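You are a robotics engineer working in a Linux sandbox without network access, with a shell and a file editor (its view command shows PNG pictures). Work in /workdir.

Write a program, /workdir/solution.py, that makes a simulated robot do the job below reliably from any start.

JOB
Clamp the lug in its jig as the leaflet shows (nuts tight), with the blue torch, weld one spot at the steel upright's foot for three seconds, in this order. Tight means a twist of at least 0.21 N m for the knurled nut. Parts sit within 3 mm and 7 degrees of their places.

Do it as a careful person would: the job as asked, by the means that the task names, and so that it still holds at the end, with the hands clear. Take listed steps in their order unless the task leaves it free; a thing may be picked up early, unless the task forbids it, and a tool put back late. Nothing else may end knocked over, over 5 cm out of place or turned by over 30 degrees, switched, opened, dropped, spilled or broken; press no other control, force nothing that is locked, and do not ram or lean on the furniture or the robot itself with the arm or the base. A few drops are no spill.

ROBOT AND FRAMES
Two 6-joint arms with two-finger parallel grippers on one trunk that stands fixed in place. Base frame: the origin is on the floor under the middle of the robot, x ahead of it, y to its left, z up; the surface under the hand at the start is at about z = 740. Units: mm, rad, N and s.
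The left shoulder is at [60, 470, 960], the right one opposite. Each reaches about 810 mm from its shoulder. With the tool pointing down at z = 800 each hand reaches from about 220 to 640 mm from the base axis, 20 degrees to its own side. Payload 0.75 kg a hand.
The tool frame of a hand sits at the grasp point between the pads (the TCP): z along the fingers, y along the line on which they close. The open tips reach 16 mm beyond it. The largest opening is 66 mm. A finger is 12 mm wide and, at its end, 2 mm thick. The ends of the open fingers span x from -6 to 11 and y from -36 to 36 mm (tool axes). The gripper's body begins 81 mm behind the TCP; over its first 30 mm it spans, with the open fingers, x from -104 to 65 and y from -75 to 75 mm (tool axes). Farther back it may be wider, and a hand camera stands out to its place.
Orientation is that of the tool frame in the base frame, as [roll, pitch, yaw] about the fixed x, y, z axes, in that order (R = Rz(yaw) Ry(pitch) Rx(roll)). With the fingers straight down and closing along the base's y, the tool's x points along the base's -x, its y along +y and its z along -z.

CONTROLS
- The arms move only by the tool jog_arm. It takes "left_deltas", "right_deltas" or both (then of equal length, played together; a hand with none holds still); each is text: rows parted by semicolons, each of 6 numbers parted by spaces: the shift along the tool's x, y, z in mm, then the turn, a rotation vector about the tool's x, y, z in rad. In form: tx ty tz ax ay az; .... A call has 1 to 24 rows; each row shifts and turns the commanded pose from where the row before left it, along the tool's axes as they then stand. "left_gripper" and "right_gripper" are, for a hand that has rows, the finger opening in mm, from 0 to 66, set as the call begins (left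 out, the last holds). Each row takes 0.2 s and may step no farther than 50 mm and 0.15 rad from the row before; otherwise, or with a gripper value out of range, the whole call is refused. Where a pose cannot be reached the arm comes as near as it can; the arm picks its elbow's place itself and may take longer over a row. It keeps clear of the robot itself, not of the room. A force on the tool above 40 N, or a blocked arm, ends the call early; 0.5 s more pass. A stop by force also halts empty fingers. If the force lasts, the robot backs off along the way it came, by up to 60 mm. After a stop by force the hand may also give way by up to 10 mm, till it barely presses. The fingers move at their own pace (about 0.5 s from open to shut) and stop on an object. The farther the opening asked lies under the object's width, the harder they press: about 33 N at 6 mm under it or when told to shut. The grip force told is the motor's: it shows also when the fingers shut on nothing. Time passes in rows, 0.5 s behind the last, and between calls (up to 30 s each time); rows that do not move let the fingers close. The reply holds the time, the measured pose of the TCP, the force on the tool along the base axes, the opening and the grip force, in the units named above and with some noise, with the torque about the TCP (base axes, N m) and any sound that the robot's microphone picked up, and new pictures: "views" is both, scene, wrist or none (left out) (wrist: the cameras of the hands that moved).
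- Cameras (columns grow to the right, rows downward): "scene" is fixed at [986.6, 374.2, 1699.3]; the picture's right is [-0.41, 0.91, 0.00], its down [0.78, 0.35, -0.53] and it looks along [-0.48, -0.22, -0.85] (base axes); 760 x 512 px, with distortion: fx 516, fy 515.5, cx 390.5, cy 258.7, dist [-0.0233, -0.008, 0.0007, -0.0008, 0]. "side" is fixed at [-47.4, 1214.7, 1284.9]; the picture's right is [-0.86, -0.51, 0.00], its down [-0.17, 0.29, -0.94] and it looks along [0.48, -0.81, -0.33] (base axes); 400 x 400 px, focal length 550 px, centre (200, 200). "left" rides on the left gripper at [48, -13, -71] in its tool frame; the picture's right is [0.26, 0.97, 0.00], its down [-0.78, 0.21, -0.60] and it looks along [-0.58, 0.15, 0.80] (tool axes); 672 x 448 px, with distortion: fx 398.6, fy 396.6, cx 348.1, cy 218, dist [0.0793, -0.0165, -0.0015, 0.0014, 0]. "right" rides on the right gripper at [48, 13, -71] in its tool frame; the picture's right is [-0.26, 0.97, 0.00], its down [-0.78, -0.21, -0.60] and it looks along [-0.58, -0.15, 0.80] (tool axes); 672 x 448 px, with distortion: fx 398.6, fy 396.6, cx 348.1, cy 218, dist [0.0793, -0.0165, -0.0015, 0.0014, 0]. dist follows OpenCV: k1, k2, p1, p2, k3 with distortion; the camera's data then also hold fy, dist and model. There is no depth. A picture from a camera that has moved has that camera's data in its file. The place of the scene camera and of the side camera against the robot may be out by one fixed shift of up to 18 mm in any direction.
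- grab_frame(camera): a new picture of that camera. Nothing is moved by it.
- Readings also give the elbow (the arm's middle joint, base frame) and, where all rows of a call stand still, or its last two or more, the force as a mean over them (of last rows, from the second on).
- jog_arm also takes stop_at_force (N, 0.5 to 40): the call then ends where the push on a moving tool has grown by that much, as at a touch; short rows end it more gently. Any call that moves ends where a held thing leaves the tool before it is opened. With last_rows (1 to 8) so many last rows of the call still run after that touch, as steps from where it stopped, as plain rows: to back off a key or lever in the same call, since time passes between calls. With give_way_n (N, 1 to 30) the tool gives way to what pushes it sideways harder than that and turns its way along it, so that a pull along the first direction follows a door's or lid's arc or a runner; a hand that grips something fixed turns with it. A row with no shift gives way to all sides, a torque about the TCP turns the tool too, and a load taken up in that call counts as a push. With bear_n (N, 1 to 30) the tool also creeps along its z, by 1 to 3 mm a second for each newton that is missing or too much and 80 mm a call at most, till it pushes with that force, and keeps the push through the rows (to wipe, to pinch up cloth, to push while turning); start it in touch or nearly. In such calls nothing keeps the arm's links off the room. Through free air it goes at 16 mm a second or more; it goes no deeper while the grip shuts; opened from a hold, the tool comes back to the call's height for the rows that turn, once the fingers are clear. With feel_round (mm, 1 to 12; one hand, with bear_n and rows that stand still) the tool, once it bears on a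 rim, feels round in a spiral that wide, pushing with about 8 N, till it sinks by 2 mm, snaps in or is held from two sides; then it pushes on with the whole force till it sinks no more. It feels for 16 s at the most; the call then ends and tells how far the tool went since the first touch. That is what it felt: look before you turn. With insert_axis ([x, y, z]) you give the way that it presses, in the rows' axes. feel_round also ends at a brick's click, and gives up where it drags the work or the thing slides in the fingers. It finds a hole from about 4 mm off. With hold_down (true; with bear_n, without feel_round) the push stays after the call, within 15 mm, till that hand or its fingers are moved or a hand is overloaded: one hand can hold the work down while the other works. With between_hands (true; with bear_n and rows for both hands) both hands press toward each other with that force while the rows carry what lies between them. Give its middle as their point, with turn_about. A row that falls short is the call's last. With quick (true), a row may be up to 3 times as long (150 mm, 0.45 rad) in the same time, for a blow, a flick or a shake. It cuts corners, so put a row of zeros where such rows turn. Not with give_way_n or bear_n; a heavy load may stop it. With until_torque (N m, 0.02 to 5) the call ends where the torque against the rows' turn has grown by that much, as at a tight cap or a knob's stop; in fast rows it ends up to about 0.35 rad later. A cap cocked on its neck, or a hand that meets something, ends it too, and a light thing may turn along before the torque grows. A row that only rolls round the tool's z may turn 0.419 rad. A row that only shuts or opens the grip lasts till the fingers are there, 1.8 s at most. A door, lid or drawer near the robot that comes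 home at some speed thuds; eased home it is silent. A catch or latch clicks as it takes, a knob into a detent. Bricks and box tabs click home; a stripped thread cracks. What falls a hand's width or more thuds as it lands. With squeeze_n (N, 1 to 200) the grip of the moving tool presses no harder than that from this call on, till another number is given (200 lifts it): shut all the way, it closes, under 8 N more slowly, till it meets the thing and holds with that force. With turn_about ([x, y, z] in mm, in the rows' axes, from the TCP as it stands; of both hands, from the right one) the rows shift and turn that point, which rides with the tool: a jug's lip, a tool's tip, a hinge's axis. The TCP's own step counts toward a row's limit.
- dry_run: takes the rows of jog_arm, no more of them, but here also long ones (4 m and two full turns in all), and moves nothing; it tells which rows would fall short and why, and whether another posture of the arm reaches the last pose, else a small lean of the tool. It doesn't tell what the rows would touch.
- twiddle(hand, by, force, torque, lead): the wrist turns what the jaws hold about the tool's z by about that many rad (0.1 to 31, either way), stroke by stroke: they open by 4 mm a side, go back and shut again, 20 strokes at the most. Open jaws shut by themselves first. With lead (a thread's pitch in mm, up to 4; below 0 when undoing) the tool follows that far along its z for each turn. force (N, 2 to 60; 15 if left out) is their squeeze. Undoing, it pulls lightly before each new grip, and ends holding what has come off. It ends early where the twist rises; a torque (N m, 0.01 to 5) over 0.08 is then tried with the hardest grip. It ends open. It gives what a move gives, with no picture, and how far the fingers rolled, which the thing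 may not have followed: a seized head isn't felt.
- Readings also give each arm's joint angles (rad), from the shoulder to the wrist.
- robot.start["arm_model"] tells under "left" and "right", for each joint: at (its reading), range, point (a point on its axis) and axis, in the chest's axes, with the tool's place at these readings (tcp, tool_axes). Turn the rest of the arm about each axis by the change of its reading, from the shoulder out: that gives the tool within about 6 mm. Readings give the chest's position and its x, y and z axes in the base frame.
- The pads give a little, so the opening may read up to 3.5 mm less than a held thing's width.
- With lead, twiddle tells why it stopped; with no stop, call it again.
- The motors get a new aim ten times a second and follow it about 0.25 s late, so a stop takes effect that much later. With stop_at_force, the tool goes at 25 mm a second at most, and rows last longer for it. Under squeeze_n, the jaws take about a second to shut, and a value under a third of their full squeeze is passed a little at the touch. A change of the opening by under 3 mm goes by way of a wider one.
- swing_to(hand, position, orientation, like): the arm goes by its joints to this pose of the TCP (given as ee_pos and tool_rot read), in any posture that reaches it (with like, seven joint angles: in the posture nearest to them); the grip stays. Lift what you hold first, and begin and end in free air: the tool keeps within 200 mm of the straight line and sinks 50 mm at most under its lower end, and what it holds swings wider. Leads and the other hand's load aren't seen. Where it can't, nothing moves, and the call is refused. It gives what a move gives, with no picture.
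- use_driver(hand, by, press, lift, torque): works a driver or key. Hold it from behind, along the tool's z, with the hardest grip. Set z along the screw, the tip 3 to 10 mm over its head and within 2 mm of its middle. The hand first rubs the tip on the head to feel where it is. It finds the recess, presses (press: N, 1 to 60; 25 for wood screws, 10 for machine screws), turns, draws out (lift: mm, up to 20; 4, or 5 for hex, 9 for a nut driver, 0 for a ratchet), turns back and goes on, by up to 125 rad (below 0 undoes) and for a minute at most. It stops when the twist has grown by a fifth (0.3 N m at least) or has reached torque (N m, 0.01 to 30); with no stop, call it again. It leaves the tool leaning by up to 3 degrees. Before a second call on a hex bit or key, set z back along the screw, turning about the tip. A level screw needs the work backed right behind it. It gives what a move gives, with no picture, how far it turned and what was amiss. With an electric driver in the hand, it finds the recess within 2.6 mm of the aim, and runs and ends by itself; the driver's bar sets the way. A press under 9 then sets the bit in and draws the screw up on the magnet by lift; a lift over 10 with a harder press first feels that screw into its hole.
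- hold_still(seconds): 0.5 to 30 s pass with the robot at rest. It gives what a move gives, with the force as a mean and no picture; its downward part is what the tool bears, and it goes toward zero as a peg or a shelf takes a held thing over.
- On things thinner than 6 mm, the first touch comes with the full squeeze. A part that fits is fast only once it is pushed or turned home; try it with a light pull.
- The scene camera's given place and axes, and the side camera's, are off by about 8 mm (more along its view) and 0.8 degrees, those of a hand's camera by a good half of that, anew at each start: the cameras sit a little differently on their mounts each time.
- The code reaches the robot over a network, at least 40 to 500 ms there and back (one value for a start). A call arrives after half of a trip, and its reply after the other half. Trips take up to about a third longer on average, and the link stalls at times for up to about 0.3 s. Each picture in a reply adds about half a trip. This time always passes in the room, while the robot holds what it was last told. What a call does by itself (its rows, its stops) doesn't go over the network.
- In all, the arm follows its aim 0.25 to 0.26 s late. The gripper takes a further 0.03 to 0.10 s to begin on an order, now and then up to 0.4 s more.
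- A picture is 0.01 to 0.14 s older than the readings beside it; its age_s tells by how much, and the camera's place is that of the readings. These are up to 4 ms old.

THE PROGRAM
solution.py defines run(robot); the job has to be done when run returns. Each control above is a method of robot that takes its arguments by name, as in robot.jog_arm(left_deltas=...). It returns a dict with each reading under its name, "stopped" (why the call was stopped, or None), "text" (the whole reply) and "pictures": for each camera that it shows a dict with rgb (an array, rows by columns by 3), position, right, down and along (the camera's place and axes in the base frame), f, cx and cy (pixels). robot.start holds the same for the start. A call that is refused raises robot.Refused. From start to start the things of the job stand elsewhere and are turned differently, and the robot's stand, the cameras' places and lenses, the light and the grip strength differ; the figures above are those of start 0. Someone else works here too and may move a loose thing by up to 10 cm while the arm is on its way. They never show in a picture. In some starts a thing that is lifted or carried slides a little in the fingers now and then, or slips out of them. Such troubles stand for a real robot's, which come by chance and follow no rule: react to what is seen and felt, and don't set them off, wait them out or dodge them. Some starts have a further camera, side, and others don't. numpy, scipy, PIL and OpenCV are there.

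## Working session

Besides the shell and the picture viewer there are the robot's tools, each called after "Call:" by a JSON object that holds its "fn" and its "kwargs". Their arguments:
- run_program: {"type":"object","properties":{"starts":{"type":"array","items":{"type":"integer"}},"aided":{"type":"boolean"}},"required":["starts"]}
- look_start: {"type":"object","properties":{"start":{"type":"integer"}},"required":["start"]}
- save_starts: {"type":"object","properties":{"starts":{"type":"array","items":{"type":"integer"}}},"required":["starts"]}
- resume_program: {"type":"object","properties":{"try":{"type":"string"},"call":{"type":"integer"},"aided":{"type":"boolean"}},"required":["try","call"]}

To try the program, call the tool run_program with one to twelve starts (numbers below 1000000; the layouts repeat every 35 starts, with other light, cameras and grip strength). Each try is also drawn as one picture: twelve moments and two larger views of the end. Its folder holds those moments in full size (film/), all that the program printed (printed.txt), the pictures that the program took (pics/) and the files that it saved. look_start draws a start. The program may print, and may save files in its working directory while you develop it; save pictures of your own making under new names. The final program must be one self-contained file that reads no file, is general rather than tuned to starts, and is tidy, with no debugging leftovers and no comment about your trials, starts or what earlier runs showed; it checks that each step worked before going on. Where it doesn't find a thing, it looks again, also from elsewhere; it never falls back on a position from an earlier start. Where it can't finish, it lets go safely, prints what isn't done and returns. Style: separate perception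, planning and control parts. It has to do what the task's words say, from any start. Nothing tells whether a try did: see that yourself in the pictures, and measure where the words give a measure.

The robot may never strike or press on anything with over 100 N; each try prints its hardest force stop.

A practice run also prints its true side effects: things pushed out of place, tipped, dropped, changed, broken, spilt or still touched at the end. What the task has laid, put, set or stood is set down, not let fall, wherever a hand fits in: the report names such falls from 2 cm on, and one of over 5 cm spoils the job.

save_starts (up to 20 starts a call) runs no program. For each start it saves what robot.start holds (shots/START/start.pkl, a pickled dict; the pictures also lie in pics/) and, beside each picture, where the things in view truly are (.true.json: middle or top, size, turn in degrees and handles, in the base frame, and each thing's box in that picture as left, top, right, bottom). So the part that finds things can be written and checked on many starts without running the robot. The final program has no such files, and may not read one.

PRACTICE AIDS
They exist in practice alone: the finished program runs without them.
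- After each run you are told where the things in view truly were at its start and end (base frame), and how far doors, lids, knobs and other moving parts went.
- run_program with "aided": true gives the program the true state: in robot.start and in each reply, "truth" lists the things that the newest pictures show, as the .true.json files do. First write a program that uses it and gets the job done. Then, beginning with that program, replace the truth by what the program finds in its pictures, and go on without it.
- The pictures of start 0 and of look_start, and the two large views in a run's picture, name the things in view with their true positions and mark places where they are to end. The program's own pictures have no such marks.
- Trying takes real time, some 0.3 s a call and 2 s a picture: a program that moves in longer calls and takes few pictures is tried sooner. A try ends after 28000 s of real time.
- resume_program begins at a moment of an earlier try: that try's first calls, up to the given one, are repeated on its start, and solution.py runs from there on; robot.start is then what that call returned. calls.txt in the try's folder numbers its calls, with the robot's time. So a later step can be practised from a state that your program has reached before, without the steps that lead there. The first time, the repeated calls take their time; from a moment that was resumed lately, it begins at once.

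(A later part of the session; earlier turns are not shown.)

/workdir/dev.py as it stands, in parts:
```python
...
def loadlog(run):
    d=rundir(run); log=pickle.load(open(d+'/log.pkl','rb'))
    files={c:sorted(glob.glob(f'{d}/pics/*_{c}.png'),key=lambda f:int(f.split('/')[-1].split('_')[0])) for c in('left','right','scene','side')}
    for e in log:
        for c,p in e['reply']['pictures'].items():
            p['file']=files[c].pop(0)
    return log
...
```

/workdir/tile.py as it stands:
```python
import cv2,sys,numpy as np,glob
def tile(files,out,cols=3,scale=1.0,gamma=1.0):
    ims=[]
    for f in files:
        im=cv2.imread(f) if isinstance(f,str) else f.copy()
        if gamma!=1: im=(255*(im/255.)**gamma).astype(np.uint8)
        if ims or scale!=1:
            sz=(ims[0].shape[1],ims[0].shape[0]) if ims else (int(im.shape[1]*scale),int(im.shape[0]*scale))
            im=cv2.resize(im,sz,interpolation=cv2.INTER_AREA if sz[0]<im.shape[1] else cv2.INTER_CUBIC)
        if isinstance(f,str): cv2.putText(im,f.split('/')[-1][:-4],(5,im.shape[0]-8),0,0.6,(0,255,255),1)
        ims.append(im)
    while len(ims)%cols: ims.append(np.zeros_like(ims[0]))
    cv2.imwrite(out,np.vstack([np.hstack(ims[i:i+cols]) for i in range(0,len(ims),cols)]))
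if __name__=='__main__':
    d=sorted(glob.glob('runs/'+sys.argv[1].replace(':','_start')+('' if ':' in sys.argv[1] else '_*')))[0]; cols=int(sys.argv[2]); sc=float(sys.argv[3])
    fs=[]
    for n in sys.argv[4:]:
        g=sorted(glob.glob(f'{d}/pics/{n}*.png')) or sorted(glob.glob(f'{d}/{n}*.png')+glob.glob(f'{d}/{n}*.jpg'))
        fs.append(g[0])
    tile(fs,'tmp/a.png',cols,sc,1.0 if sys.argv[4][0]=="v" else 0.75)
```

Call:
{"fn": "run_program", "kwargs": {"starts": [1054,1071,1051,1055,1056,1058,1059,1062,1067,1074,1063,1079], "aided": true}}

```text
start 1054: the program ran to its end; ended at 1767 s after 934 calls; force stops 0; side effects: none; picture: runs/033_start1054/film.png
truly, at the start (base frame, mm): slotted plate middle [442.0, 354.0, 764.0], turned -78.0 degrees; steel upright middle [523.0, 433.0, 785.0], turned 12.0 degrees; gusset middle [536.0, 374.0, 771.0], turned -78.0 degrees; strap clamp middle [565.0, 139.0, 746.0], turned -129.0 degrees; gusset middle [549.0, 315.0, 771.0], turned -78.0 degrees; strap clamp middle [651.0, 71.0, 746.0], turned -133.0 degrees; knurled nut middle [346.0, -262.0, 749.0], turned -117.0 degrees; knurled nut middle [421.0, -440.0, 749.0], turned 150.0 degrees; blue torch middle [515.0, -311.0, 796.0], turned -90.0 degrees; blue torch trigger middle [515.0, -310.0, 835.0], slid to -0.0 (shut 0.0, open 5.0); slotted board middle [491.0, 364.0, 750.0], turned -78.0 degrees
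truly, at the end (base frame, mm): slotted plate middle [495.0, -30.0, 764.0], turned 0.0 degrees; steel upright middle [495.0, -36.0, 796.0], turned 0.0 degrees; gusset middle [470.0, -17.0, 782.0], turned 0.0 degrees; strap clamp middle [572.0, -30.0, 774.0], turned 1.0 degrees; gusset middle [521.0, -17.0, 782.0], turned 0.0 degrees; strap clamp middle [418.0, -30.0, 774.0], turned -178.0 degrees; knurled nut middle [422.0, -30.0, 789.0], turned 172.0 degrees; knurled nut middle [568.0, -30.0, 789.0], turned 167.0 degrees; blue torch middle [515.0, -309.0, 796.0], turned -90.0 degrees; blue torch trigger middle [515.0, -308.0, 835.0], slid to -0.0 (shut 0.0, open 5.0); slotted board middle [491.0, 365.0, 750.0], turned -78.0 degrees; blue torch hose middle [664.0, -463.0, 756.0]
truly, parts that move: blue torch trigger slides from 0 (shut) to 5 (open) mm: -0 at the start, -0 to 5.1 on the way, -0 at the end; tack welder switch turns from 0 (shut) to 90 (open) degrees: 90 at the start, 90 to 90 on the way, 90 at the end
 0.46] pressed 0.0 0 q1 0.796
923 locate torch [ 19.35 -279.42 77.12 0.7 -0.2 89.63] moved [ 0.23 1.44 0.53 0.02 0.08 -0.33] 0.82 193 0.82 193 TRUE [  20. -279.   56.] -90.0 0
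928 watch right moved [ 0.23 0.58 0.55 -0.26 0.12 0.17] ['0.71 188', '0.80 923'] F [1.5 0.7 1.8]
928 BEAD 31.156682650248207 3.4358907 4
== checkpoint step12 call 928 t=2575
ALL DONE
calls 934 pics 251 wait 2328 total 2581

start 1071: the program ran to its end; ended at 1921 s after 916 calls; force stops 0; side effects: none; picture: runs/033_start1071/film.png
truly, at the start (base frame, mm): slotted plate middle [352.0, 358.0, 764.0], turned -103.0 degrees; steel upright middle [458.0, 395.0, 785.0], turned -13.0 degrees; gusset middle [445.0, 336.0, 771.0], turned -103.0 degrees; strap clamp middle [498.0, 180.0, 746.0], turned 38.0 degrees; gusset middle [431.0, 278.0, 771.0], turned -103.0 degrees; strap clamp middle [651.0, 129.0, 746.0], turned -80.0 degrees; knurled nut middle [284.0, -279.0, 749.0], turned 171.0 degrees; knurled nut middle [438.0, -459.0, 749.0], turned -109.0 degrees; blue torch middle [465.0, -261.0, 796.0], turned -90.0 degrees; blue torch trigger middle [465.0, -260.0, 835.0], slid to -0.0 (shut 0.0, open 5.0); slotted board middle [400.0, 347.0, 750.0], turned -103.0 degrees
truly, at the end (base frame, mm): slotted plate middle [445.0, 20.0, 764.0], turned 0.0 degrees; steel upright middle [446.0, 14.0, 796.0], turned 180.0 degrees; gusset middle [471.0, 33.0, 782.0], turned 1.0 degrees; strap clamp middle [522.0, 20.0, 774.0], turned 3.0 degrees; gusset middle [421.0, 33.0, 782.0], turned 0.0 degrees; strap clamp middle [368.0, 20.0, 774.0], turned 179.0 degrees; knurled nut middle [518.0, 20.0, 789.0], turned 24.0 degrees; knurled nut middle [372.0, 20.0, 789.0], turned -170.0 degrees; blue torch middle [456.0, -204.0, 779.0], turned 102.0 degrees; slotted board middle [400.0, 347.0, 750.0], turned -103.0 degrees; blue torch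 trigger middle [472.0, -194.0, 813.0], slid to 0.5 (shut 0.0, open 5.0); blue torch hose middle [541.0, -208.0, 787.0]
truly, parts that move: blue torch trigger slides from 0 (shut) to 5 (open) mm: -0 at the start, -0 to 2.5 on the way, 0.5 at the end; tack welder switch turns from 0 (shut) to 90 (open) degrees: 90 at the start, 90 to 90 on the way, 90 at the end
* len(troubles)):
       ~~~~^^^^^^^^^^^^^^^^^^^^^^^^^^
  File "solution.py", line 2134, in weld
    move, _ = self.planner.weld(torch, whim)
              ~~~~~~~~~~~~~~~~~^^^^^^^^^^^^^
  File "solution.py", line 1512, in weld
    raise Trouble("the hands can't work the torch at the corner")
<run_path>.Trouble: the hands can't work the torch at the corner
calls 916 pics 272 wait 2611 total 2903

start 1051: the program ran to its end; ended at 1815 s after 989 calls; force stops 0; side effects: none; picture: runs/033_start1051/film.png
truly, at the start (base frame, mm): slotted plate middle [412.0, 336.0, 764.0], turned -73.0 degrees; steel upright middle [485.0, 422.0, 785.0], turned 17.0 degrees; gusset middle [503.0, 365.0, 771.0], turned -73.0 degrees; strap clamp middle [518.0, 177.0, 746.0], turned 28.0 degrees; gusset middle [521.0, 307.0, 771.0], turned -73.0 degrees; strap clamp middle [596.0, 125.0, 746.0], turned -117.0 degrees; knurled nut middle [381.0, -325.0, 749.0], turned 106.0 degrees; knurled nut middle [458.0, -470.0, 749.0], turned -28.0 degrees; blue torch middle [515.0, -311.0, 796.0], turned -90.0 degrees; blue torch trigger middle [515.0, -310.0, 835.0], slid to -0.0 (shut 0.0, open 5.0)
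truly, at the end (base frame, mm): slotted plate middle [495.0, -30.0, 764.0], turned 0.0 degrees; steel upright middle [495.0, -36.0, 796.0], turned 0.0 degrees; gusset middle [519.0, -17.0, 782.0], turned 0.0 degrees; strap clamp middle [572.0, -31.0, 774.0], turned 2.0 degrees; gusset middle [470.0, -17.0, 782.0], turned 0.0 degrees; strap clamp middle [418.0, -30.0, 774.0], turned -180.0 degrees; knurled nut middle [568.0, -30.0, 789.0], turned 160.0 degrees; knurled nut middle [422.0, -30.0, 789.0], turned -31.0 degrees; blue torch middle [516.0, -312.0, 796.0], turned -90.0 degrees; slotted board middle [459.0, 351.0, 750.0], turned -73.0 degrees; blue torch trigger middle [516.0, -312.0, 835.0], slid to -0.0 (shut 0.0, open 5.0); blue torch hose middle [665.0, -464.0, 756.0]
truly, parts that move: blue torch trigger slides from 0 (shut) to 5 (open) mm: -0 at the start, -0 to 5 on the way, -0 at the end; tack welder switch turns from 0 (shut) to 90 (open) degrees: 90 at the start, 90 to 90 on the way, 90 at the end
4] pressed 0.0 0 q1 0.766
982 locate torch [ 20.62 -281.89 75.99 -0.23 -0.49 89.75] moved [ 0.89 -1.03 -0.35 0.17 -0.14 0.03] 0.88 232 0.88 232 TRUE [  21. -282.   56.] -90.0 0
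986 watch right moved [ 0.23 0.03 0.55 -0.15 0.19 0.18] ['0.75 179', '0.78 866'] F [0.8 1.4 2.4]
986 BEAD 27.779833475748696 3.256889 1
== checkpoint step12 call 986 t=2737
ALL DONE
calls 989 pics 292 wait 2474 total 2745

start 1055: the program ran to its end; ended at 1923 s after 883 calls; force stops 0; side effects: none; picture: runs/033_start1055/film.png
truly, at the start (base frame, mm): slotted plate middle [413.0, 324.0, 764.0], turned -53.0 degrees; steel upright middle [452.0, 430.0, 785.0], turned 37.0 degrees; gusset middle [489.0, 382.0, 771.0], turned -53.0 degrees; strap clamp middle [589.0, 70.0, 746.0], turned 167.0 degrees; gusset middle [525.0, 335.0, 771.0], turned -53.0 degrees; strap clamp middle [563.0, 178.0, 746.0], turned -144.0 degrees; knurled nut middle [336.0, -292.0, 749.0], turned -70.0 degrees; knurled nut middle [366.0, -513.0, 749.0], turned 22.0 degrees; blue torch middle [515.0, -311.0, 796.0], turned -90.0 degrees; blue torch trigger middle [515.0, -310.0, 835.0], slid to -0.0 (shut 0.0, open 5.0); slotted board middle [453.0, 355.0, 750.0], turned -53.0 degrees
truly, at the end (base frame, mm): slotted plate middle [495.0, -30.0, 764.0], turned 0.0 degrees; steel upright middle [495.0, -36.0, 796.0], turned -180.0 degrees; gusset middle [520.0, -17.0, 782.0], turned 0.0 degrees; strap clamp middle [418.0, -31.0, 774.0], turned 180.0 degrees; gusset middle [470.0, -17.0, 782.0], turned 1.0 degrees; strap clamp middle [572.0, -31.0, 774.0], turned 0.0 degrees; knurled nut middle [568.0, -30.0, 789.0], turned 148.0 degrees; knurled nut middle [422.0, -30.0, 789.0], turned 141.0 degrees; blue torch middle [533.0, -317.0, 810.0], turned -102.0 degrees; blue torch trigger middle [529.0, -321.0, 849.0], slid to -0.0 (shut 0.0, open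 5.0); slotted board middle [454.0, 353.0, 750.0], turned -53.0 degrees; blue torch hose middle [661.0, -462.0, 754.0]
truly, parts that move: blue torch trigger slides from 0 (shut) to 5 (open) mm: -0 at the start, -0 to -0 on the way, -0 at the end; tack welder switch turns from 0 (shut) to 90 (open) degrees: 90 at the start, 90 to 90 on the way, 90 at the end
* len(troubles)):
       ~~~~^^^^^^^^^^^^^^^^^^^^^^^^^^
  File "solution.py", line 2134, in weld
    move, _ = self.planner.weld(torch, whim)
              ~~~~~~~~~~~~~~~~~^^^^^^^^^^^^^
  File "solution.py", line 1512, in weld
    raise Trouble("the hands can't work the torch at the corner")
<run_path>.Trouble: the hands can't work the torch at the corner
calls 883 pics 237 wait 2407 total 2661

start 1056: the program ran to its end; ended at 2410 s after 1127 calls; force stops 0; side effects: none; picture: runs/033_start1056/film.png
truly, at the start (base frame, mm): slotted plate middle [484.0, 395.0, 764.0], turned -89.0 degrees; steel upright middle [577.0, 458.0, 785.0], turned 1.0 degrees; gusset middle [580.0, 398.0, 771.0], turned -89.0 degrees; strap clamp middle [398.0, 182.0, 746.0], turned 28.0 degrees; gusset middle [581.0, 338.0, 771.0], turned -89.0 degrees; strap clamp middle [578.0, 183.0, 746.0], turned -6.0 degrees; knurled nut middle [335.0, -316.0, 749.0], turned 113.0 degrees; knurled nut middle [405.0, -465.0, 749.0], turned -58.0 degrees; blue torch middle [515.0, -261.0, 796.0], turned -90.0 degrees; blue torch trigger middle [515.0, -260.0, 835.0], slid to -0.0 (shut 0.0, open 5.0); slotted board middle [534.0, 397.0, 750.0], turned -89.0 degrees
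truly, at the end (base frame, mm): slotted plate middle [495.0, 20.0, 764.0], turned 0.0 degrees; steel upright middle [495.0, 14.0, 796.0], turned 0.0 degrees; gusset middle [470.0, 33.0, 782.0], turned 0.0 degrees; strap clamp middle [572.0, 20.0, 774.0], turned 2.0 degrees; gusset middle [521.0, 33.0, 782.0], turned 0.0 degrees; strap clamp middle [418.0, 20.0, 774.0], turned -180.0 degrees; knurled nut middle [568.0, 20.0, 789.0], turned -122.0 degrees; knurled nut middle [422.0, 20.0, 789.0], turned 143.0 degrees; blue torch middle [516.0, -263.0, 796.0], turned -90.0 degrees; blue torch trigger middle [516.0, -262.0, 835.0], slid to -0.0 (shut 0.0, open 5.0); slotted board middle [534.0, 396.0, 750.0], turned -88.0 degrees; blue torch hose middle [665.0, -414.0, 756.0]
truly, parts that move: blue torch trigger slides from 0 (shut) to 5 (open) mm: -0 at the start, -0 to 5 on the way, -0 at the end; tack welder switch turns from 0 (shut) to 90 (open) degrees: 90 at the start, 90 to 90 on the way, 90 at the end
ssed 0.0 0 q1 0.762
1118 locate torch [ 20.59 -282.64 77.08 -0.46 -0.24 89.5 ] moved [ 0.59 -1.91 0.34 -0.11 -0.06 -0.32] 0.83 211 0.83 211 TRUE [  21. -283.   56.] -90.0 0
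1121 watch right moved [ 0.5 0.29 0.13 -0.02 0.06 0.08] ['0.72 199', '0.78 924'] F [-3.9 -3. 0.8]
1121 BEAD 28.66825739542643 6.2457366 1
== checkpoint step12 call 1121 t=3231
ALL DONE
calls 1127 pics 285 wait 2928 total 3237

start 1058: the program ran to its end; ended at 1828 s after 1037 calls; force stops 0; side effects: none; picture: runs/033_start1058/film.png
truly, at the start (base frame, mm): slotted plate middle [464.0, 304.0, 764.0], turned -71.0 degrees; steel upright middle [533.0, 392.0, 785.0], turned 19.0 degrees; gusset middle [554.0, 336.0, 771.0], turned -71.0 degrees; strap clamp middle [415.0, 52.0, 746.0], turned -55.0 degrees; gusset middle [574.0, 280.0, 771.0], turned -71.0 degrees; strap clamp middle [523.0, 77.0, 746.0], turned 147.0 degrees; knurled nut middle [437.0, -316.0, 749.0], turned 94.0 degrees; knurled nut middle [342.0, -381.0, 749.0], turned 8.0 degrees; blue torch middle [465.0, -361.0, 796.0], turned -90.0 degrees; blue torch trigger middle [465.0, -360.0, 835.0], slid to -0.0 (shut 0.0, open 5.0)
truly, at the end (base frame, mm): slotted plate middle [445.0, -80.0, 764.0], turned 0.0 degrees; steel upright middle [445.0, -86.0, 796.0], turned 0.0 degrees; gusset middle [420.0, -67.0, 782.0], turned 0.0 degrees; strap clamp middle [522.0, -80.0, 774.0], turned -1.0 degrees; gusset middle [470.0, -67.0, 782.0], turned 0.0 degrees; strap clamp middle [368.0, -80.0, 774.0], turned 180.0 degrees; knurled nut middle [372.0, -80.0, 789.0], turned -165.0 degrees; knurled nut middle [518.0, -80.0, 789.0], turned 101.0 degrees; blue torch middle [466.0, -361.0, 796.0], turned -90.0 degrees; blue torch trigger middle [466.0, -361.0, 835.0], slid to -0.0 (shut 0.0, open 5.0); slotted board middle [511.0, 321.0, 750.0], turned -70.0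 degrees; blue torch hose middle [616.0, -512.0, 756.0]
truly, parts that move: blue torch trigger slides from 0 (shut) to 5 (open) mm: -0 at the start, -0 to 5.1 on the way, -0 at the end; tack welder switch turns from 0 (shut) to 90 (open) degrees: 90 at the start, 90 to 90 on the way, 90 at the end
ed 0.0 0 q1 0.617
1027 locate torch [ 20.94 -281.65 75.42 -0.09 -0.07 89.7 ] moved [ 0.35 -0.32 -0.09 -0.12 -0.15 -0.32] 0.89 232 0.89 232 TRUE [  21. -281.   56.] -90.0 0
1031 watch right moved [-0.28 0.11 0.37 -0.09 0.05 -0.07] ['0.69 183', '0.81 866'] F [1.3 0.6 2.2]
1031 BEAD 31.00046888987223 4.3950753 0
== checkpoint step12 call 1031 t=2905
ALL DONE
calls 1037 pics 339 wait 2585 total 2912

start 1059: the program ran to its end; ended at 2192 s after 972 calls; force stops 0; side effects: none; picture: runs/033_start1059/film.png
truly, at the start (base frame, mm): slotted plate middle [491.0, 432.0, 764.0], turned -121.0 degrees; steel upright middle [603.0, 435.0, 785.0], turned -31.0 degrees; gusset middle [573.0, 383.0, 771.0], turned -121.0 degrees; strap clamp middle [456.0, 209.0, 746.0], turned -33.0 degrees; gusset middle [543.0, 332.0, 771.0], turned -121.0 degrees; strap clamp middle [535.0, 187.0, 746.0], turned 109.0 degrees; knurled nut middle [400.0, -100.0, 749.0], turned -173.0 degrees; knurled nut middle [430.0, -233.0, 749.0], turned -32.0 degrees; blue torch middle [565.0, -260.0, 796.0], turned -90.0 degrees; slotted board middle [534.0, 407.0, 750.0], turned -121.0 degrees; blue torch trigger middle [565.0, -260.0, 835.0], slid to -0.0 (shut 0.0, open 5.0)
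truly, at the end (base frame, mm): slotted plate middle [545.0, 20.0, 764.0], turned 0.0 degrees; steel upright middle [545.0, 14.0, 796.0], turned 0.0 degrees; gusset middle [570.0, 33.0, 782.0], turned 0.0 degrees; strap clamp middle [468.0, 21.0, 774.0], turned -177.0 degrees; gusset middle [520.0, 33.0, 782.0], turned 0.0 degrees; strap clamp middle [622.0, 20.0, 774.0], turned 1.0 degrees; knurled nut middle [618.0, 20.0, 789.0], turned -169.0 degrees; knurled nut middle [472.0, 20.0, 789.0], turned 92.0 degrees; blue torch middle [566.0, -259.0, 796.0], turned -90.0 degrees; slotted board middle [533.0, 407.0, 750.0], turned -121.0 degrees; blue torch trigger middle [566.0, -259.0, 835.0], slid to -0.0 (shut 0.0, open 5.0)
truly, parts that move: blue torch trigger slides from 0 (shut) to 5 (open) mm: -0 at the start, -0 to 5.1 on the way, -0 at the end; tack welder switch turns from 0 (shut) to 90 (open) degrees: 90 at the start, 90 to 90 on the way, 90 at the end
.05] pressed 0.0 0 q1 0.898
965 locate torch [ 20.64 -278.98 76.74 0.39 -0.15 89.87] moved [ 0.83 1.05 -0.3 0.04 0.08 -0.08] 0.82 187 0.82 187 TRUE [  21. -279.   56.] -90.0 0
969 watch right moved [ 0.28 0.18 -0.13 -0.01 -0.03 0.15] ['0.71 182', '0.79 901'] F [-0.4 0. 1.3]
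969 BEAD 24.8326457341512 4.6398883 1
== checkpoint step12 call 969 t=3101
ALL DONE
calls 972 pics 249 wait 2833 total 3105

start 1062: the program ran to its end; ended at 2154 s after 1127 calls; force stops 0; side effects: none; picture: runs/033_start1062/film.png
truly, at the start (base frame, mm): slotted plate middle [499.0, 421.0, 764.0], turned -67.0 degrees; steel upright middle [563.0, 513.0, 785.0], turned 23.0 degrees; gusset middle [587.0, 458.0, 771.0], turned -67.0 degrees; strap clamp middle [411.0, 142.0, 746.0], turned -154.0 degrees; gusset middle [611.0, 403.0, 771.0], turned -67.0 degrees; strap clamp middle [496.0, 170.0, 746.0], turned -167.0 degrees; knurled nut middle [429.0, -226.0, 749.0], turned -136.0 degrees; knurled nut middle [415.0, -431.0, 749.0], turned 110.0 degrees; blue torch middle [565.0, -260.0, 796.0], turned -90.0 degrees; blue torch trigger middle [565.0, -260.0, 835.0], slid to -0.0 (shut 0.0, open 5.0); slotted board middle [545.0, 440.0, 750.0], turned -67.0 degrees
truly, at the end (base frame, mm): slotted plate middle [545.0, 20.0, 764.0], turned 0.0 degrees; steel upright middle [545.0, 15.0, 796.0], turned 0.0 degrees; gusset middle [520.0, 33.0, 782.0], turned 0.0 degrees; strap clamp middle [622.0, 20.0, 774.0], turned 3.0 degrees; gusset middle [570.0, 33.0, 782.0], turned 0.0 degrees; strap clamp middle [468.0, 21.0, 774.0], turned -179.0 degrees; knurled nut middle [618.0, 20.0, 789.0], turned 99.0 degrees; knurled nut middle [472.0, 20.0, 789.0], turned -68.0 degrees; blue torch middle [566.0, -260.0, 796.0], turned -90.0 degrees; slotted board middle [543.0, 442.0, 750.0], turned -66.0 degrees; blue torch trigger middle [566.0, -259.0, 835.0], slid to -0.0 (shut 0.0, open 5.0)
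truly, parts that move: blue torch trigger slides from 0 (shut) to 5 (open) mm: -0 at the start, -0 to 5.1 on the way, -0 at the end; tack welder switch turns from 0 (shut) to 90 (open) degrees: 90 at the start, 90 to 90 on the way, 90 at the end
sed 0.0 0 q1 0.905
1120 locate torch [ 21.29 -279.27 75.93 0.41 -0.11 89.98] moved [-2.78 0.73 0.21 -0.03 0.33 -0.06] 0.84 211 0.84 211 TRUE [  21. -280.   56.] -90.0 0
1124 watch right moved [ 0.12 -0.84 -0.01 0.17 0.12 0.01] ['0.85 210', '0.78 791'] F [-1.6 -1.4 2.2]
1124 BEAD 31.992624918619786 2.6499434 4
== checkpoint step12 call 1124 t=3177
ALL DONE
calls 1127 pics 297 wait 2881 total 3181

start 1067: the program ran to its end; ended at 2050 s after 931 calls; force stops 0; side effects: none; picture: runs/033_start1067/film.png
truly, at the start (base frame, mm): slotted plate middle [457.0, 350.0, 764.0], turned -67.0 degrees; steel upright middle [521.0, 442.0, 785.0], turned 23.0 degrees; gusset middle [545.0, 387.0, 771.0], turned -67.0 degrees; strap clamp middle [310.0, 138.0, 746.0], turned -113.0 degrees; gusset middle [568.0, 332.0, 771.0], turned -67.0 degrees; strap clamp middle [427.0, 191.0, 746.0], turned -99.0 degrees; knurled nut middle [329.0, -168.0, 749.0], turned 115.0 degrees; knurled nut middle [342.0, -290.0, 749.0], turned -162.0 degrees; blue torch middle [465.0, -260.0, 796.0], turned -90.0 degrees; blue torch trigger middle [465.0, -260.0, 835.0], slid to -0.0 (shut 0.0, open 5.0); slotted board middle [503.0, 369.0, 750.0], turned -67.0 degrees
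truly, at the end (base frame, mm): slotted plate middle [445.0, 20.0, 764.0], turned 0.0 degrees; steel upright middle [445.0, 14.0, 796.0], turned 0.0 degrees; gusset middle [420.0, 33.0, 782.0], turned 0.0 degrees; strap clamp middle [522.0, 20.0, 774.0], turned 2.0 degrees; gusset middle [471.0, 33.0, 782.0], turned 0.0 degrees; strap clamp middle [368.0, 20.0, 774.0], turned 180.0 degrees; knurled nut middle [518.0, 20.0, 789.0], turned 5.0 degrees; knurled nut middle [372.0, 20.0, 789.0], turned -20.0 degrees; blue torch middle [465.0, -263.0, 796.0], turned -90.0 degrees; blue torch trigger middle [465.0, -262.0, 835.0], slid to -0.0 (shut 0.0, open 5.0); slotted board middle [501.0, 370.0, 750.0], turned -68.0 degrees; blue torch hose middle [614.0, -414.0, 756.0]
truly, parts that move: blue torch trigger slides from 0 (shut) to 5 (open) mm: -0 at the start, -0 to 5.1 on the way, -0 at the end; tack welder switch turns from 0 (shut) to 90 (open) degrees: 90 at the start, 90 to 90 on the way, 90 at the end
pressed 0.0 0 q1 0.636
920 locate torch [ 19.29 -283.24 76.35 -0.4 -0.19 89.82] moved [-0.23 -1.79 -0.46 0.01 -0.14 -0.13] 0.87 235 0.87 235 TRUE [  20. -283.   56.] -90.0 0
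924 watch right moved [ 0.25 0.38 0.33 -0.12 0.12 0.1 ] ['0.69 194', '0.77 926'] F [-0.9 -0.6 1. ]
924 BEAD 29.608509699503575 5.949192 -3
== checkpoint step12 call 924 t=2926
ALL DONE
calls 931 pics 259 wait 2681 total 2936

start 1074: the program ran to its end; ended at 1977 s after 920 calls; force stops 0; side effects: none; picture: runs/033_start1074/film.png
truly, at the start (base frame, mm): slotted plate middle [464.0, 417.0, 764.0], turned -128.0 degrees; steel upright middle [576.0, 406.0, 785.0], turned -38.0 degrees; gusset middle [540.0, 358.0, 771.0], turned -128.0 degrees; strap clamp middle [297.0, 185.0, 746.0], turned -121.0 degrees; gusset middle [504.0, 311.0, 771.0], turned -128.0 degrees; strap clamp middle [618.0, 120.0, 746.0], turned -82.0 degrees; knurled nut middle [309.0, -225.0, 749.0], turned -104.0 degrees; knurled nut middle [374.0, -434.0, 749.0], turned 29.0 degrees; blue torch middle [465.0, -311.0, 796.0], turned -90.0 degrees; blue torch trigger middle [465.0, -310.0, 835.0], slid to -0.0 (shut 0.0, open 5.0); slotted board middle [504.0, 386.0, 750.0], turned -128.0 degrees; blue torch hose middle [619.0, -461.0, 756.0]
truly, at the end (base frame, mm): slotted plate middle [445.0, -30.0, 764.0], turned 0.0 degrees; steel upright middle [446.0, -36.0, 796.0], turned 0.0 degrees; gusset middle [420.0, -17.0, 782.0], turned 0.0 degrees; strap clamp middle [522.0, -30.0, 774.0], turned 0.0 degrees; gusset middle [471.0, -17.0, 782.0], turned 0.0 degrees; strap clamp middle [368.0, -30.0, 774.0], turned -180.0 degrees; knurled nut middle [518.0, -30.0, 789.0], turned -14.0 degrees; knurled nut middle [372.0, -30.0, 789.0], turned -160.0 degrees; blue torch middle [466.0, -312.0, 796.0], turned -90.0 degrees; blue torch trigger middle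 [466.0, -311.0, 835.0], slid to -0.0 (shut 0.0, open 5.0); slotted board middle [502.0, 385.0, 750.0], turned -127.0 degrees; blue torch hose middle [615.0, -464.0, 756.0]
truly, parts that move: blue torch trigger slides from 0 (shut) to 5 (open) mm: -0 at the start, -0 to 5.1 on the way, -0 at the end; tack welder switch turns from 0 (shut) to 90 (open) degrees: 90 at the start, 90 to 90 on the way, 90 at the end
 pressed 0.1 0 q1 0.640
910 locate torch [ 19.88 -281.76 76.2 -0.22 -0.38 89.65] moved [ 0.62 -0.67 -0.52 -0.08 -0.15 -0.08] 0.90 238 0.90 238 TRUE [  21. -282.   56.] -90.0 0
914 watch right moved [ 0.02 0.07 -0.25 0.26 -0.07 -0.01] ['0.73 183', '0.78 896'] F [0.8 1. 2.3]
914 BEAD 28.27552572886149 4.9086337 3
== checkpoint step12 call 914 t=2796
ALL DONE
calls 920 pics 244 wait 2549 total 2808

start 1063: the program ran to its end; ended at 2128 s after 1094 calls; force stops 0; side effects: none; picture: runs/033_start1063/film.png
truly, at the start (base frame, mm): slotted plate middle [408.0, 259.0, 764.0], turned -54.0 degrees; steel upright middle [450.0, 364.0, 785.0], turned 36.0 degrees; gusset middle [486.0, 315.0, 771.0], turned -54.0 degrees; strap clamp middle [374.0, 49.0, 746.0], turned 27.0 degrees; gusset middle [521.0, 266.0, 771.0], turned -54.0 degrees; strap clamp middle [567.0, 43.0, 746.0], turned -79.0 degrees; knurled nut middle [323.0, -348.0, 749.0], turned 130.0 degrees; knurled nut middle [299.0, -439.0, 749.0], turned 120.0 degrees; blue torch middle [465.0, -361.0, 796.0], turned -90.0 degrees; blue torch trigger middle [465.0, -360.0, 835.0], slid to -0.0 (shut 0.0, open 5.0); slotted board middle [449.0, 289.0, 750.0], turned -54.0 degrees
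truly, at the end (base frame, mm): slotted plate middle [445.0, -80.0, 764.0], turned 0.0 degrees; steel upright middle [446.0, -86.0, 796.0], turned -180.0 degrees; gusset middle [471.0, -68.0, 782.0], turned 0.0 degrees; strap clamp middle [522.0, -81.0, 774.0], turned 3.0 degrees; gusset middle [420.0, -67.0, 782.0], turned 0.0 degrees; strap clamp middle [368.0, -80.0, 774.0], turned 180.0 degrees; knurled nut middle [518.0, -80.0, 789.0], turned -148.0 degrees; knurled nut middle [372.0, -80.0, 789.0], turned 48.0 degrees; blue torch middle [466.0, -363.0, 796.0], turned -90.0 degrees; blue torch trigger middle [466.0, -363.0, 835.0], slid to -0.0 (shut 0.0, open 5.0); slotted board middle [449.0, 288.0, 750.0], turned -55.0 degrees; blue torch hose middle [615.0, -514.0, 756.0]
truly, parts that move: blue torch trigger slides from 0 (shut) to 5 (open) mm: -0 at the start, -0 to 5.1 on the way, -0 at the end; tack welder switch turns from 0 (shut) to 90 (open) degrees: 90 at the start, 90 to 90 on the way, 90 at the end
0.0 0 q1 0.589
1085 locate torch [ 20.02 -282.93 77.61 -0.25 -0.37 89.99] moved [-0.61 -2.18 -0.26 0.06 -0.05 0.09] 0.87 233 0.87 233 TRUE [  21. -283.   56.] -90.0 0
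1088 watch right moved [ 0.35 -0.25 0.24 -0.24 -0.13 -0.14] ['0.71 179', '0.77 903'] F [-0.5 -0.5 2.7]
1088 BEAD 30.117346445719395 3.614245 -2
== checkpoint step12 call 1088 t=3112
ALL DONE
calls 1094 pics 309 wait 2792 total 3116

start 1079: the program ran to its end; ended at 2647 s after 1380 calls; force stops 0; side effects: none; picture: runs/033_start1079/film.png
truly, at the start (base frame, mm): slotted plate middle [506.0, 365.0, 764.0], turned -92.0 degrees; steel upright middle [604.0, 421.0, 785.0], turned -2.0 degrees; gusset middle [602.0, 361.0, 771.0], turned -92.0 degrees; strap clamp middle [400.0, 149.0, 746.0], turned -125.0 degrees; gusset middle [600.0, 301.0, 771.0], turned -92.0 degrees; strap clamp middle [540.0, 133.0, 746.0], turned -157.0 degrees; knurled nut middle [488.0, -260.0, 749.0], turned 129.0 degrees; knurled nut middle [501.0, -472.0, 749.0], turned 165.0 degrees; blue torch middle [565.0, -261.0, 796.0], turned -90.0 degrees; blue torch trigger middle [565.0, -260.0, 835.0], slid to -0.0 (shut 0.0, open 5.0)
truly, at the end (base frame, mm): slotted plate middle [545.0, 20.0, 764.0], turned 0.0 degrees; steel upright middle [545.0, 14.0, 796.0], turned 0.0 degrees; gusset middle [520.0, 33.0, 782.0], turned 0.0 degrees; strap clamp middle [622.0, 20.0, 774.0], turned 3.0 degrees; gusset middle [570.0, 32.0, 782.0], turned 0.0 degrees; strap clamp middle [468.0, 20.0, 774.0], turned -179.0 degrees; knurled nut middle [472.0, 20.0, 789.0], turned 54.0 degrees; knurled nut middle [618.0, 20.0, 789.0], turned -87.0 degrees; blue torch middle [564.0, -260.0, 796.0], turned -90.0 degrees; blue torch trigger middle [564.0, -259.0, 835.0], slid to -0.0 (shut 0.0, open 5.0); slotted board middle [554.0, 363.0, 750.0], turned -92.0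 degrees
truly, parts that move: blue torch trigger slides from 0 (shut) to 5 (open) mm: -0 at the start, -0 to 5.1 on the way, -0 at the end; tack welder switch turns from 0 (shut) to 90 (open) degrees: 90 at the start, 90 to 90 on the way, 90 at the end
pressed 0.0 0 q1 0.926
1373 locate torch [ 18.82 -279.58 77.46 0.63 0.16 89.72] moved [-0.42 0.51 -0.06 0.11 0.3 -0.16] 0.80 218 0.80 218 TRUE [  19. -280.   56.] -90.0 0
1377 watch right moved [-0.14 0.35 -0.01 -0.02 -0.05 0.16] ['0.71 189', '0.77 900'] F [1.5 0.8 2.6]
1377 BEAD 32.221052169799805 4.098207 6
== checkpoint step12 call 1377 t=3652
ALL DONE
calls 1380 pics 414 wait 3303 total 3655
```

```bash
cd /workdir; ./dg 033 "TROUBLE|STOP|HEARD (?!click)" 2>&1 | cut -c1-130 | head -70; for s in 1071 1055; do echo "--- $s"; awk '/step11/{f=1} f' runs/033_start$s/printed.txt | cut -c1-175 | head -24; done
```

```text
--- runs/033_start1051
grep: warning: ? at start of expression
--- runs/033_start1054
grep: warning: ? at start of expression
--- runs/033_start1055
grep: warning: ? at start of expression
56 STOP left stopped in row 8 (left hand): the held thing left the tool; the commanded pose is now the measured one []
57 TROUBLE the plate slipped out of the fingers
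860 TROUBLE the torch has moved
874 TROUBLE the hands can't work the torch at the corner
877 TROUBLE the hands can't work the torch at the corner
879 TROUBLE the hands can't work the torch at the corner
881 TROUBLE the hands can't work the torch at the corner
883 TROUBLE the hands can't work the torch at the corner
--- runs/033_start1056
grep: warning: ? at start of expression
64 STOP left stopped in row 6 (left hand): the held thing left the tool; the commanded pose is now the measured one []
65 TROUBLE the plate slipped out of the fingers
217 STOP left stopped in row 13 (left hand): the held thing left the tool; the commanded pose is now the measured one []
218 TROUBLE the clamp slipped out of the fingers
315 TROUBLE the nut slipped out of the fingers
721 TROUBLE the fingers slipped off the nut
--- runs/033_start1058
grep: warning: ? at start of expression
--- runs/033_start1059
grep: warning: ? at start of expression
162 TROUBLE the clamp has moved
--- runs/033_start1062
grep: warning: ? at start of expression
646 STOP left stopped in row 13 (left hand): the held thing left the tool; the commanded pose is now the measured one []
752 TROUBLE the upright slipped out of the fingers
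961 TROUBLE the gusset has moved
1033 TROUBLE the torch has moved
--- runs/033_start1063
grep: warning: ? at start of expression
46 STOP left stopped in row 10 (left hand): the held thing left the tool; the commanded pose is now the measured one []
47 TROUBLE the plate slipped out of the fingers
112 STOP right stopped in row 9 (right hand): the held thing left the tool; the commanded pose is now the measured one []
113 TROUBLE the plate slipped out of the fingers
131 TROUBLE the plate has moved
671 TROUBLE the fingers slipped off the nut
--- runs/033_start1067
grep: warning: ? at start of expression
--- runs/033_start1071
grep: warning: ? at start of expression
419 TROUBLE the right arm was held up
826 TROUBLE the torch has moved
907 TROUBLE the hands can't work the torch at the corner
910 TROUBLE the hands can't work the torch at the corner
912 TROUBLE the hands can't work the torch at the corner
914 TROUBLE the hands can't work the torch at the corner
916 TROUBLE the hands can't work the torch at the corner
--- runs/033_start1074
grep: warning: ? at start of expression
243 STOP right stopped in row 4 (right hand): the held thing left the tool; the commanded pose is now the measured one []
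244 TROUBLE the nut slipped out of the fingers
404 STOP right stopped in row 8 (right hand): the held thing left the tool; the commanded pose is now the measured one []
405 TROUBLE the nut slipped out of the fingers
--- runs/033_start1079
grep: warning: ? at start of expression
321 TROUBLE the clamp does not go down onto its place
--- 1071
== checkpoint step11 call 822 t=2598
822 WELD 0.26 [75. 5. 20.] [-0.07 0.69 -0.72] head 0 lean 15 camz -0.3
826 locate torch [ 18.93 -279.68 73.96 -0.13 0.16 89.55] moved [ 0.37 1.48 -0.54 -0.13 -0.66 -0.38] 0.28 191 0.41 287 TRUE [  11. -224.   39.] 102.0 30
826 TROUBLE the torch has moved
== checkpoint trouble call 826 t=2616
836 choose torch [ 20.4 -222.31 51.96 -74.31 44.92 -70.56] ['0.42 150', '0.50 192', '0.33 263'] [-4.2 -0.2 -0.6 0.1 -0.7 -0.2 -2.7 -1.1 -2.5 -2.3 -1.4] TRUE [  11. -224.   39.
838 choose torch [ 17.95 -221.62 57.42 -25.75 10.48 -78.06] ['0.54 351'] [ 2.6 -1.9 -0.8 -0.9 -1.2 -0.7 -2.4 -1.7 -2.3 -0.7] TRUE [  11. -224.   39.] 102.0 30
840 choose torch [ 10.55 -207.81 36.32 2.06 -18.54 -76.03] ['0.53 199'] [ 1.7 0.6 1.9 0.9 0.3 0.2 -2. -0.3 0.2 -0.2] TRUE [  11. -224.   39.] 102.0 30
842 choose torch [ 16.21 -209.97 56.29 -24.41 8.72 -78.57] ['0.62 265'] [ 0.9 3.5 0.3 -1.4 1.6 -0.3 -1.5 0.5 -2.1 -2.4] TRUE [  11. -224.   39.] 102.0 30
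850 choose torch [ 19.42 -228.89 54.22 -109.79 77.14 -57. ] ['0.53 166', '0.34 179', '0.63 245'] [ 2.5 1.6 -0.5 -1. 2.7 -0.1 -1.6 0.5 -1. -2.3 -0.9] TRUE [  11. -224.   39.] 1
852 choose torch [ 3.47 -138.33 31.6 -83.23 -57.25 94.39] ['0.46 126'] [-1.6 -1.4 -1.9 -0.6 -2.4 0.7 -0.9 -2.4 -2.3 -2. ] TRUE [  11. -224.   39.] 102.0 30
856 choose torch [ 13.48 -210.75 54.62 18.13 -20.34 -77.46] ['0.43 239'] [ 0.4 -1. -0.9 -1.4 -1. -1.9 -1.7 -0.2 -2. -1.5] TRUE [  11. -224.   39.] 102.0 30
858 choose torch [ 1.93 -213.51 15.93 88.05 -75.85 -55.23] ['0.47 187'] [ 0.9 -1.1 -0.2 -1.2 0.7 -1.3 -1.6 -0.2 0.2 -1.4] TRUE [  11. -224.   39.] 102.0 30
864 choose torch [ -16.06 -103.58 11.26 -68.37 -67.44 88.19] ['0.65 135'] [ 1. 0.6 2.5 2.9 2.4 1.9 -0.2 -0.2 2.9 -0.8] TRUE [  11. -224.   39.] 102.0 30
871 choose torch [ -0.95 -47.64 9. -0.11 126.94 126.96] ['0.69 63', '0.81 104', '0.32 85'] [-3.3 3.4 -1.7 -2.3 -0.2 -2.5 -0.6 -2.9 0.6 -2.2 -0.4] TRUE [  11. -224.   39.] 102.
881 choose torch [ 3.98 -140.37 29.05 59.71 85.62 67.96] ['0.56 151'] [ 1.9 1.7 -0.2 -0.9 -0.1 -0.2 -0.9 -0. -1.2 -0.9] TRUE [  11. -224.   39.] 102.0 30
900 choose torch [ -34.42 -94.18 68. -16.9 49.41 -167.51] ['0.58 215'] [ 0.7 1.7 2.7 1.1 1.6 1.2 -0.5 0.2 0.9 -0.5] TRUE [  11. -224.   39.] 102.0 30
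907 choose torch [ -1.51 -121.23 33.08 70.45 97.89 46.49] ['0.69 115', '0.64 126', '0.48 63'] [-5.7 4. 1.4 -0.3 -0.2 -0.8 0.2 -2.5 -0.9 -1.2 -1.6] TRUE [  11. -224.   39.] 102
== checkpoint recovered call 907 t=2896
907 TROUBLE the hands can't work the torch at the corner
== checkpoint trouble call 907 t=2896
== checkpoint recovered call 910 t=2901
910 TROUBLE the hands can't work the torch at the corner
== checkpoint trouble call 910 t=2901
--- 1055
== checkpoint step11 call 855 t=2584
855 WELD 0.53 [55. 10. 10.] [ 0.23 0.54 -0.81] head 0 lean 15 camz 0.3
858 locate torch [ 17.48 -279.95 75.16 0.2 -0.2 89.88] moved [-2.85 -0.25 -1.51 0.06 -0.47 -0.08] 0.48 139 0.67 271 TRUE [  38. -287.   70.] -102.0 9
860 locate torch [ 21.2 -281.54 77.58 0.53 -0.5 89.13] moved [ 3.72 -1.59 2.42 0.41 0.02 -0.75] 0.33 211 0.40 333 TRUE [  38. -287.   70.] -102.0 9
860 TROUBLE the torch has moved
== checkpoint trouble call 860 t=2605
874 choose torch [ 36.16 -286.83 90.49 75.77 53.52 67.39] ['0.66 215', '0.70 156', '0.57 340'] [-6.7 3.4 6. 0.1 -0.5 -0.7 -2.1 0.2 -3.8 -2.3 -3.1] TRUE [  38. -287.   70.] -10
== checkpoint recovered call 874 t=2642
874 TROUBLE the hands can't work the torch at the corner
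== checkpoint trouble call 874 t=2642
== checkpoint recovered call 877 t=2654
877 TROUBLE the hands can't work the torch at the corner
== checkpoint trouble call 877 t=2654
== checkpoint recovered call 879 t=2656
879 TROUBLE the hands can't work the torch at the corner
== checkpoint trouble call 879 t=2656
== checkpoint recovered call 881 t=2658
881 TROUBLE the hands can't work the torch at the corner
== checkpoint trouble call 881 t=2658
== checkpoint recovered call 883 t=2661
883 TROUBLE the hands can't work the torch at the corner
== checkpoint trouble call 883 t=2661
Traceback (most recent call last):
  File "solution.py", line 2293, in run
```

```bash
cd /workdir; cat > tmp/mv.py <<'E'
from al import *
import os
R=os.environ['R']
for d in sorted(glob.glob(f'runs/{R}_start*')):
    r=R+':'+d.split('start')[1]
    try: log=loadlog(r)
    except Exception as e: print(r,e); continue
    last={}; out=[]
    w=[int(l.split()[0]) for l in open(d+'/printed.txt') if ' WELD ' in l]
    for e in log:
        for t in e['reply'].get('truth',[]):
            if t['name'] in ('blue torch','slotted board','leaflet','blue torch hose'):
                c=np.array(t['centre']); k=t['name']
                if k in last and np.abs(c-last[k][0]).max()>1.5 and (not w or e['n']<w[0]+5): out.append((k[-5:],last[k][1],e['n'],(c-last[k][0]).astype(int).tolist()))
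                last[k]=(c,e['n'])
    print(r,out[:8])
E
R=033 python3 - < tmp/mv.py
```

```text
033:1051 []
033:1054 []
033:1055 [('torch', 506, 507, [5, -1, 10]), (' hose', 506, 507, [0, 0, -2]), ('torch', 508, 509, [7, -5, 16]), ('torch', 509, 510, [1, -1, 3]), ('torch', 510, 511, [3, -2, 2]), ('torch', 511, 512, [-4, 3, -10]), ('torch', 512, 513, [2, -2, 5]), ('torch', 515, 516, [1, 3, -16])]
033:1056 []
033:1058 []
033:1059 []
033:1062 [('torch', 514, 515, [0, 0, 2]), ('torch', 515, 516, [1, 0, 2]), ('torch', 516, 517, [5, -2, 11]), ('torch', 517, 518, [5, -1, 6]), ('torch', 518, 519, [-4, 1, -3]), ('torch', 519, 520, [6, -1, -4]), ('torch', 520, 521, [7, -2, 6]), ('torch', 521, 522, [-1, 1, -6])]
033:1063 []
033:1067 []
033:1071 [('torch', 403, 404, [1, -2, 0]), (' hose', 403, 404, [-2, -1, -1]), ('torch', 404, 405, [0, 0, 2]), (' hose', 405, 406, [-2, -1, 0]), ('torch', 410, 411, [15, 0, 11]), ('torch', 415, 416, [-2, 1, -1]), ('torch', 416, 417, [-4, 1, 1]), (' hose', 416, 417, [-3, 0, 4])]
033:1074 [('board', 650, 651, [-2, 0, 0])]
033:1079 []
```

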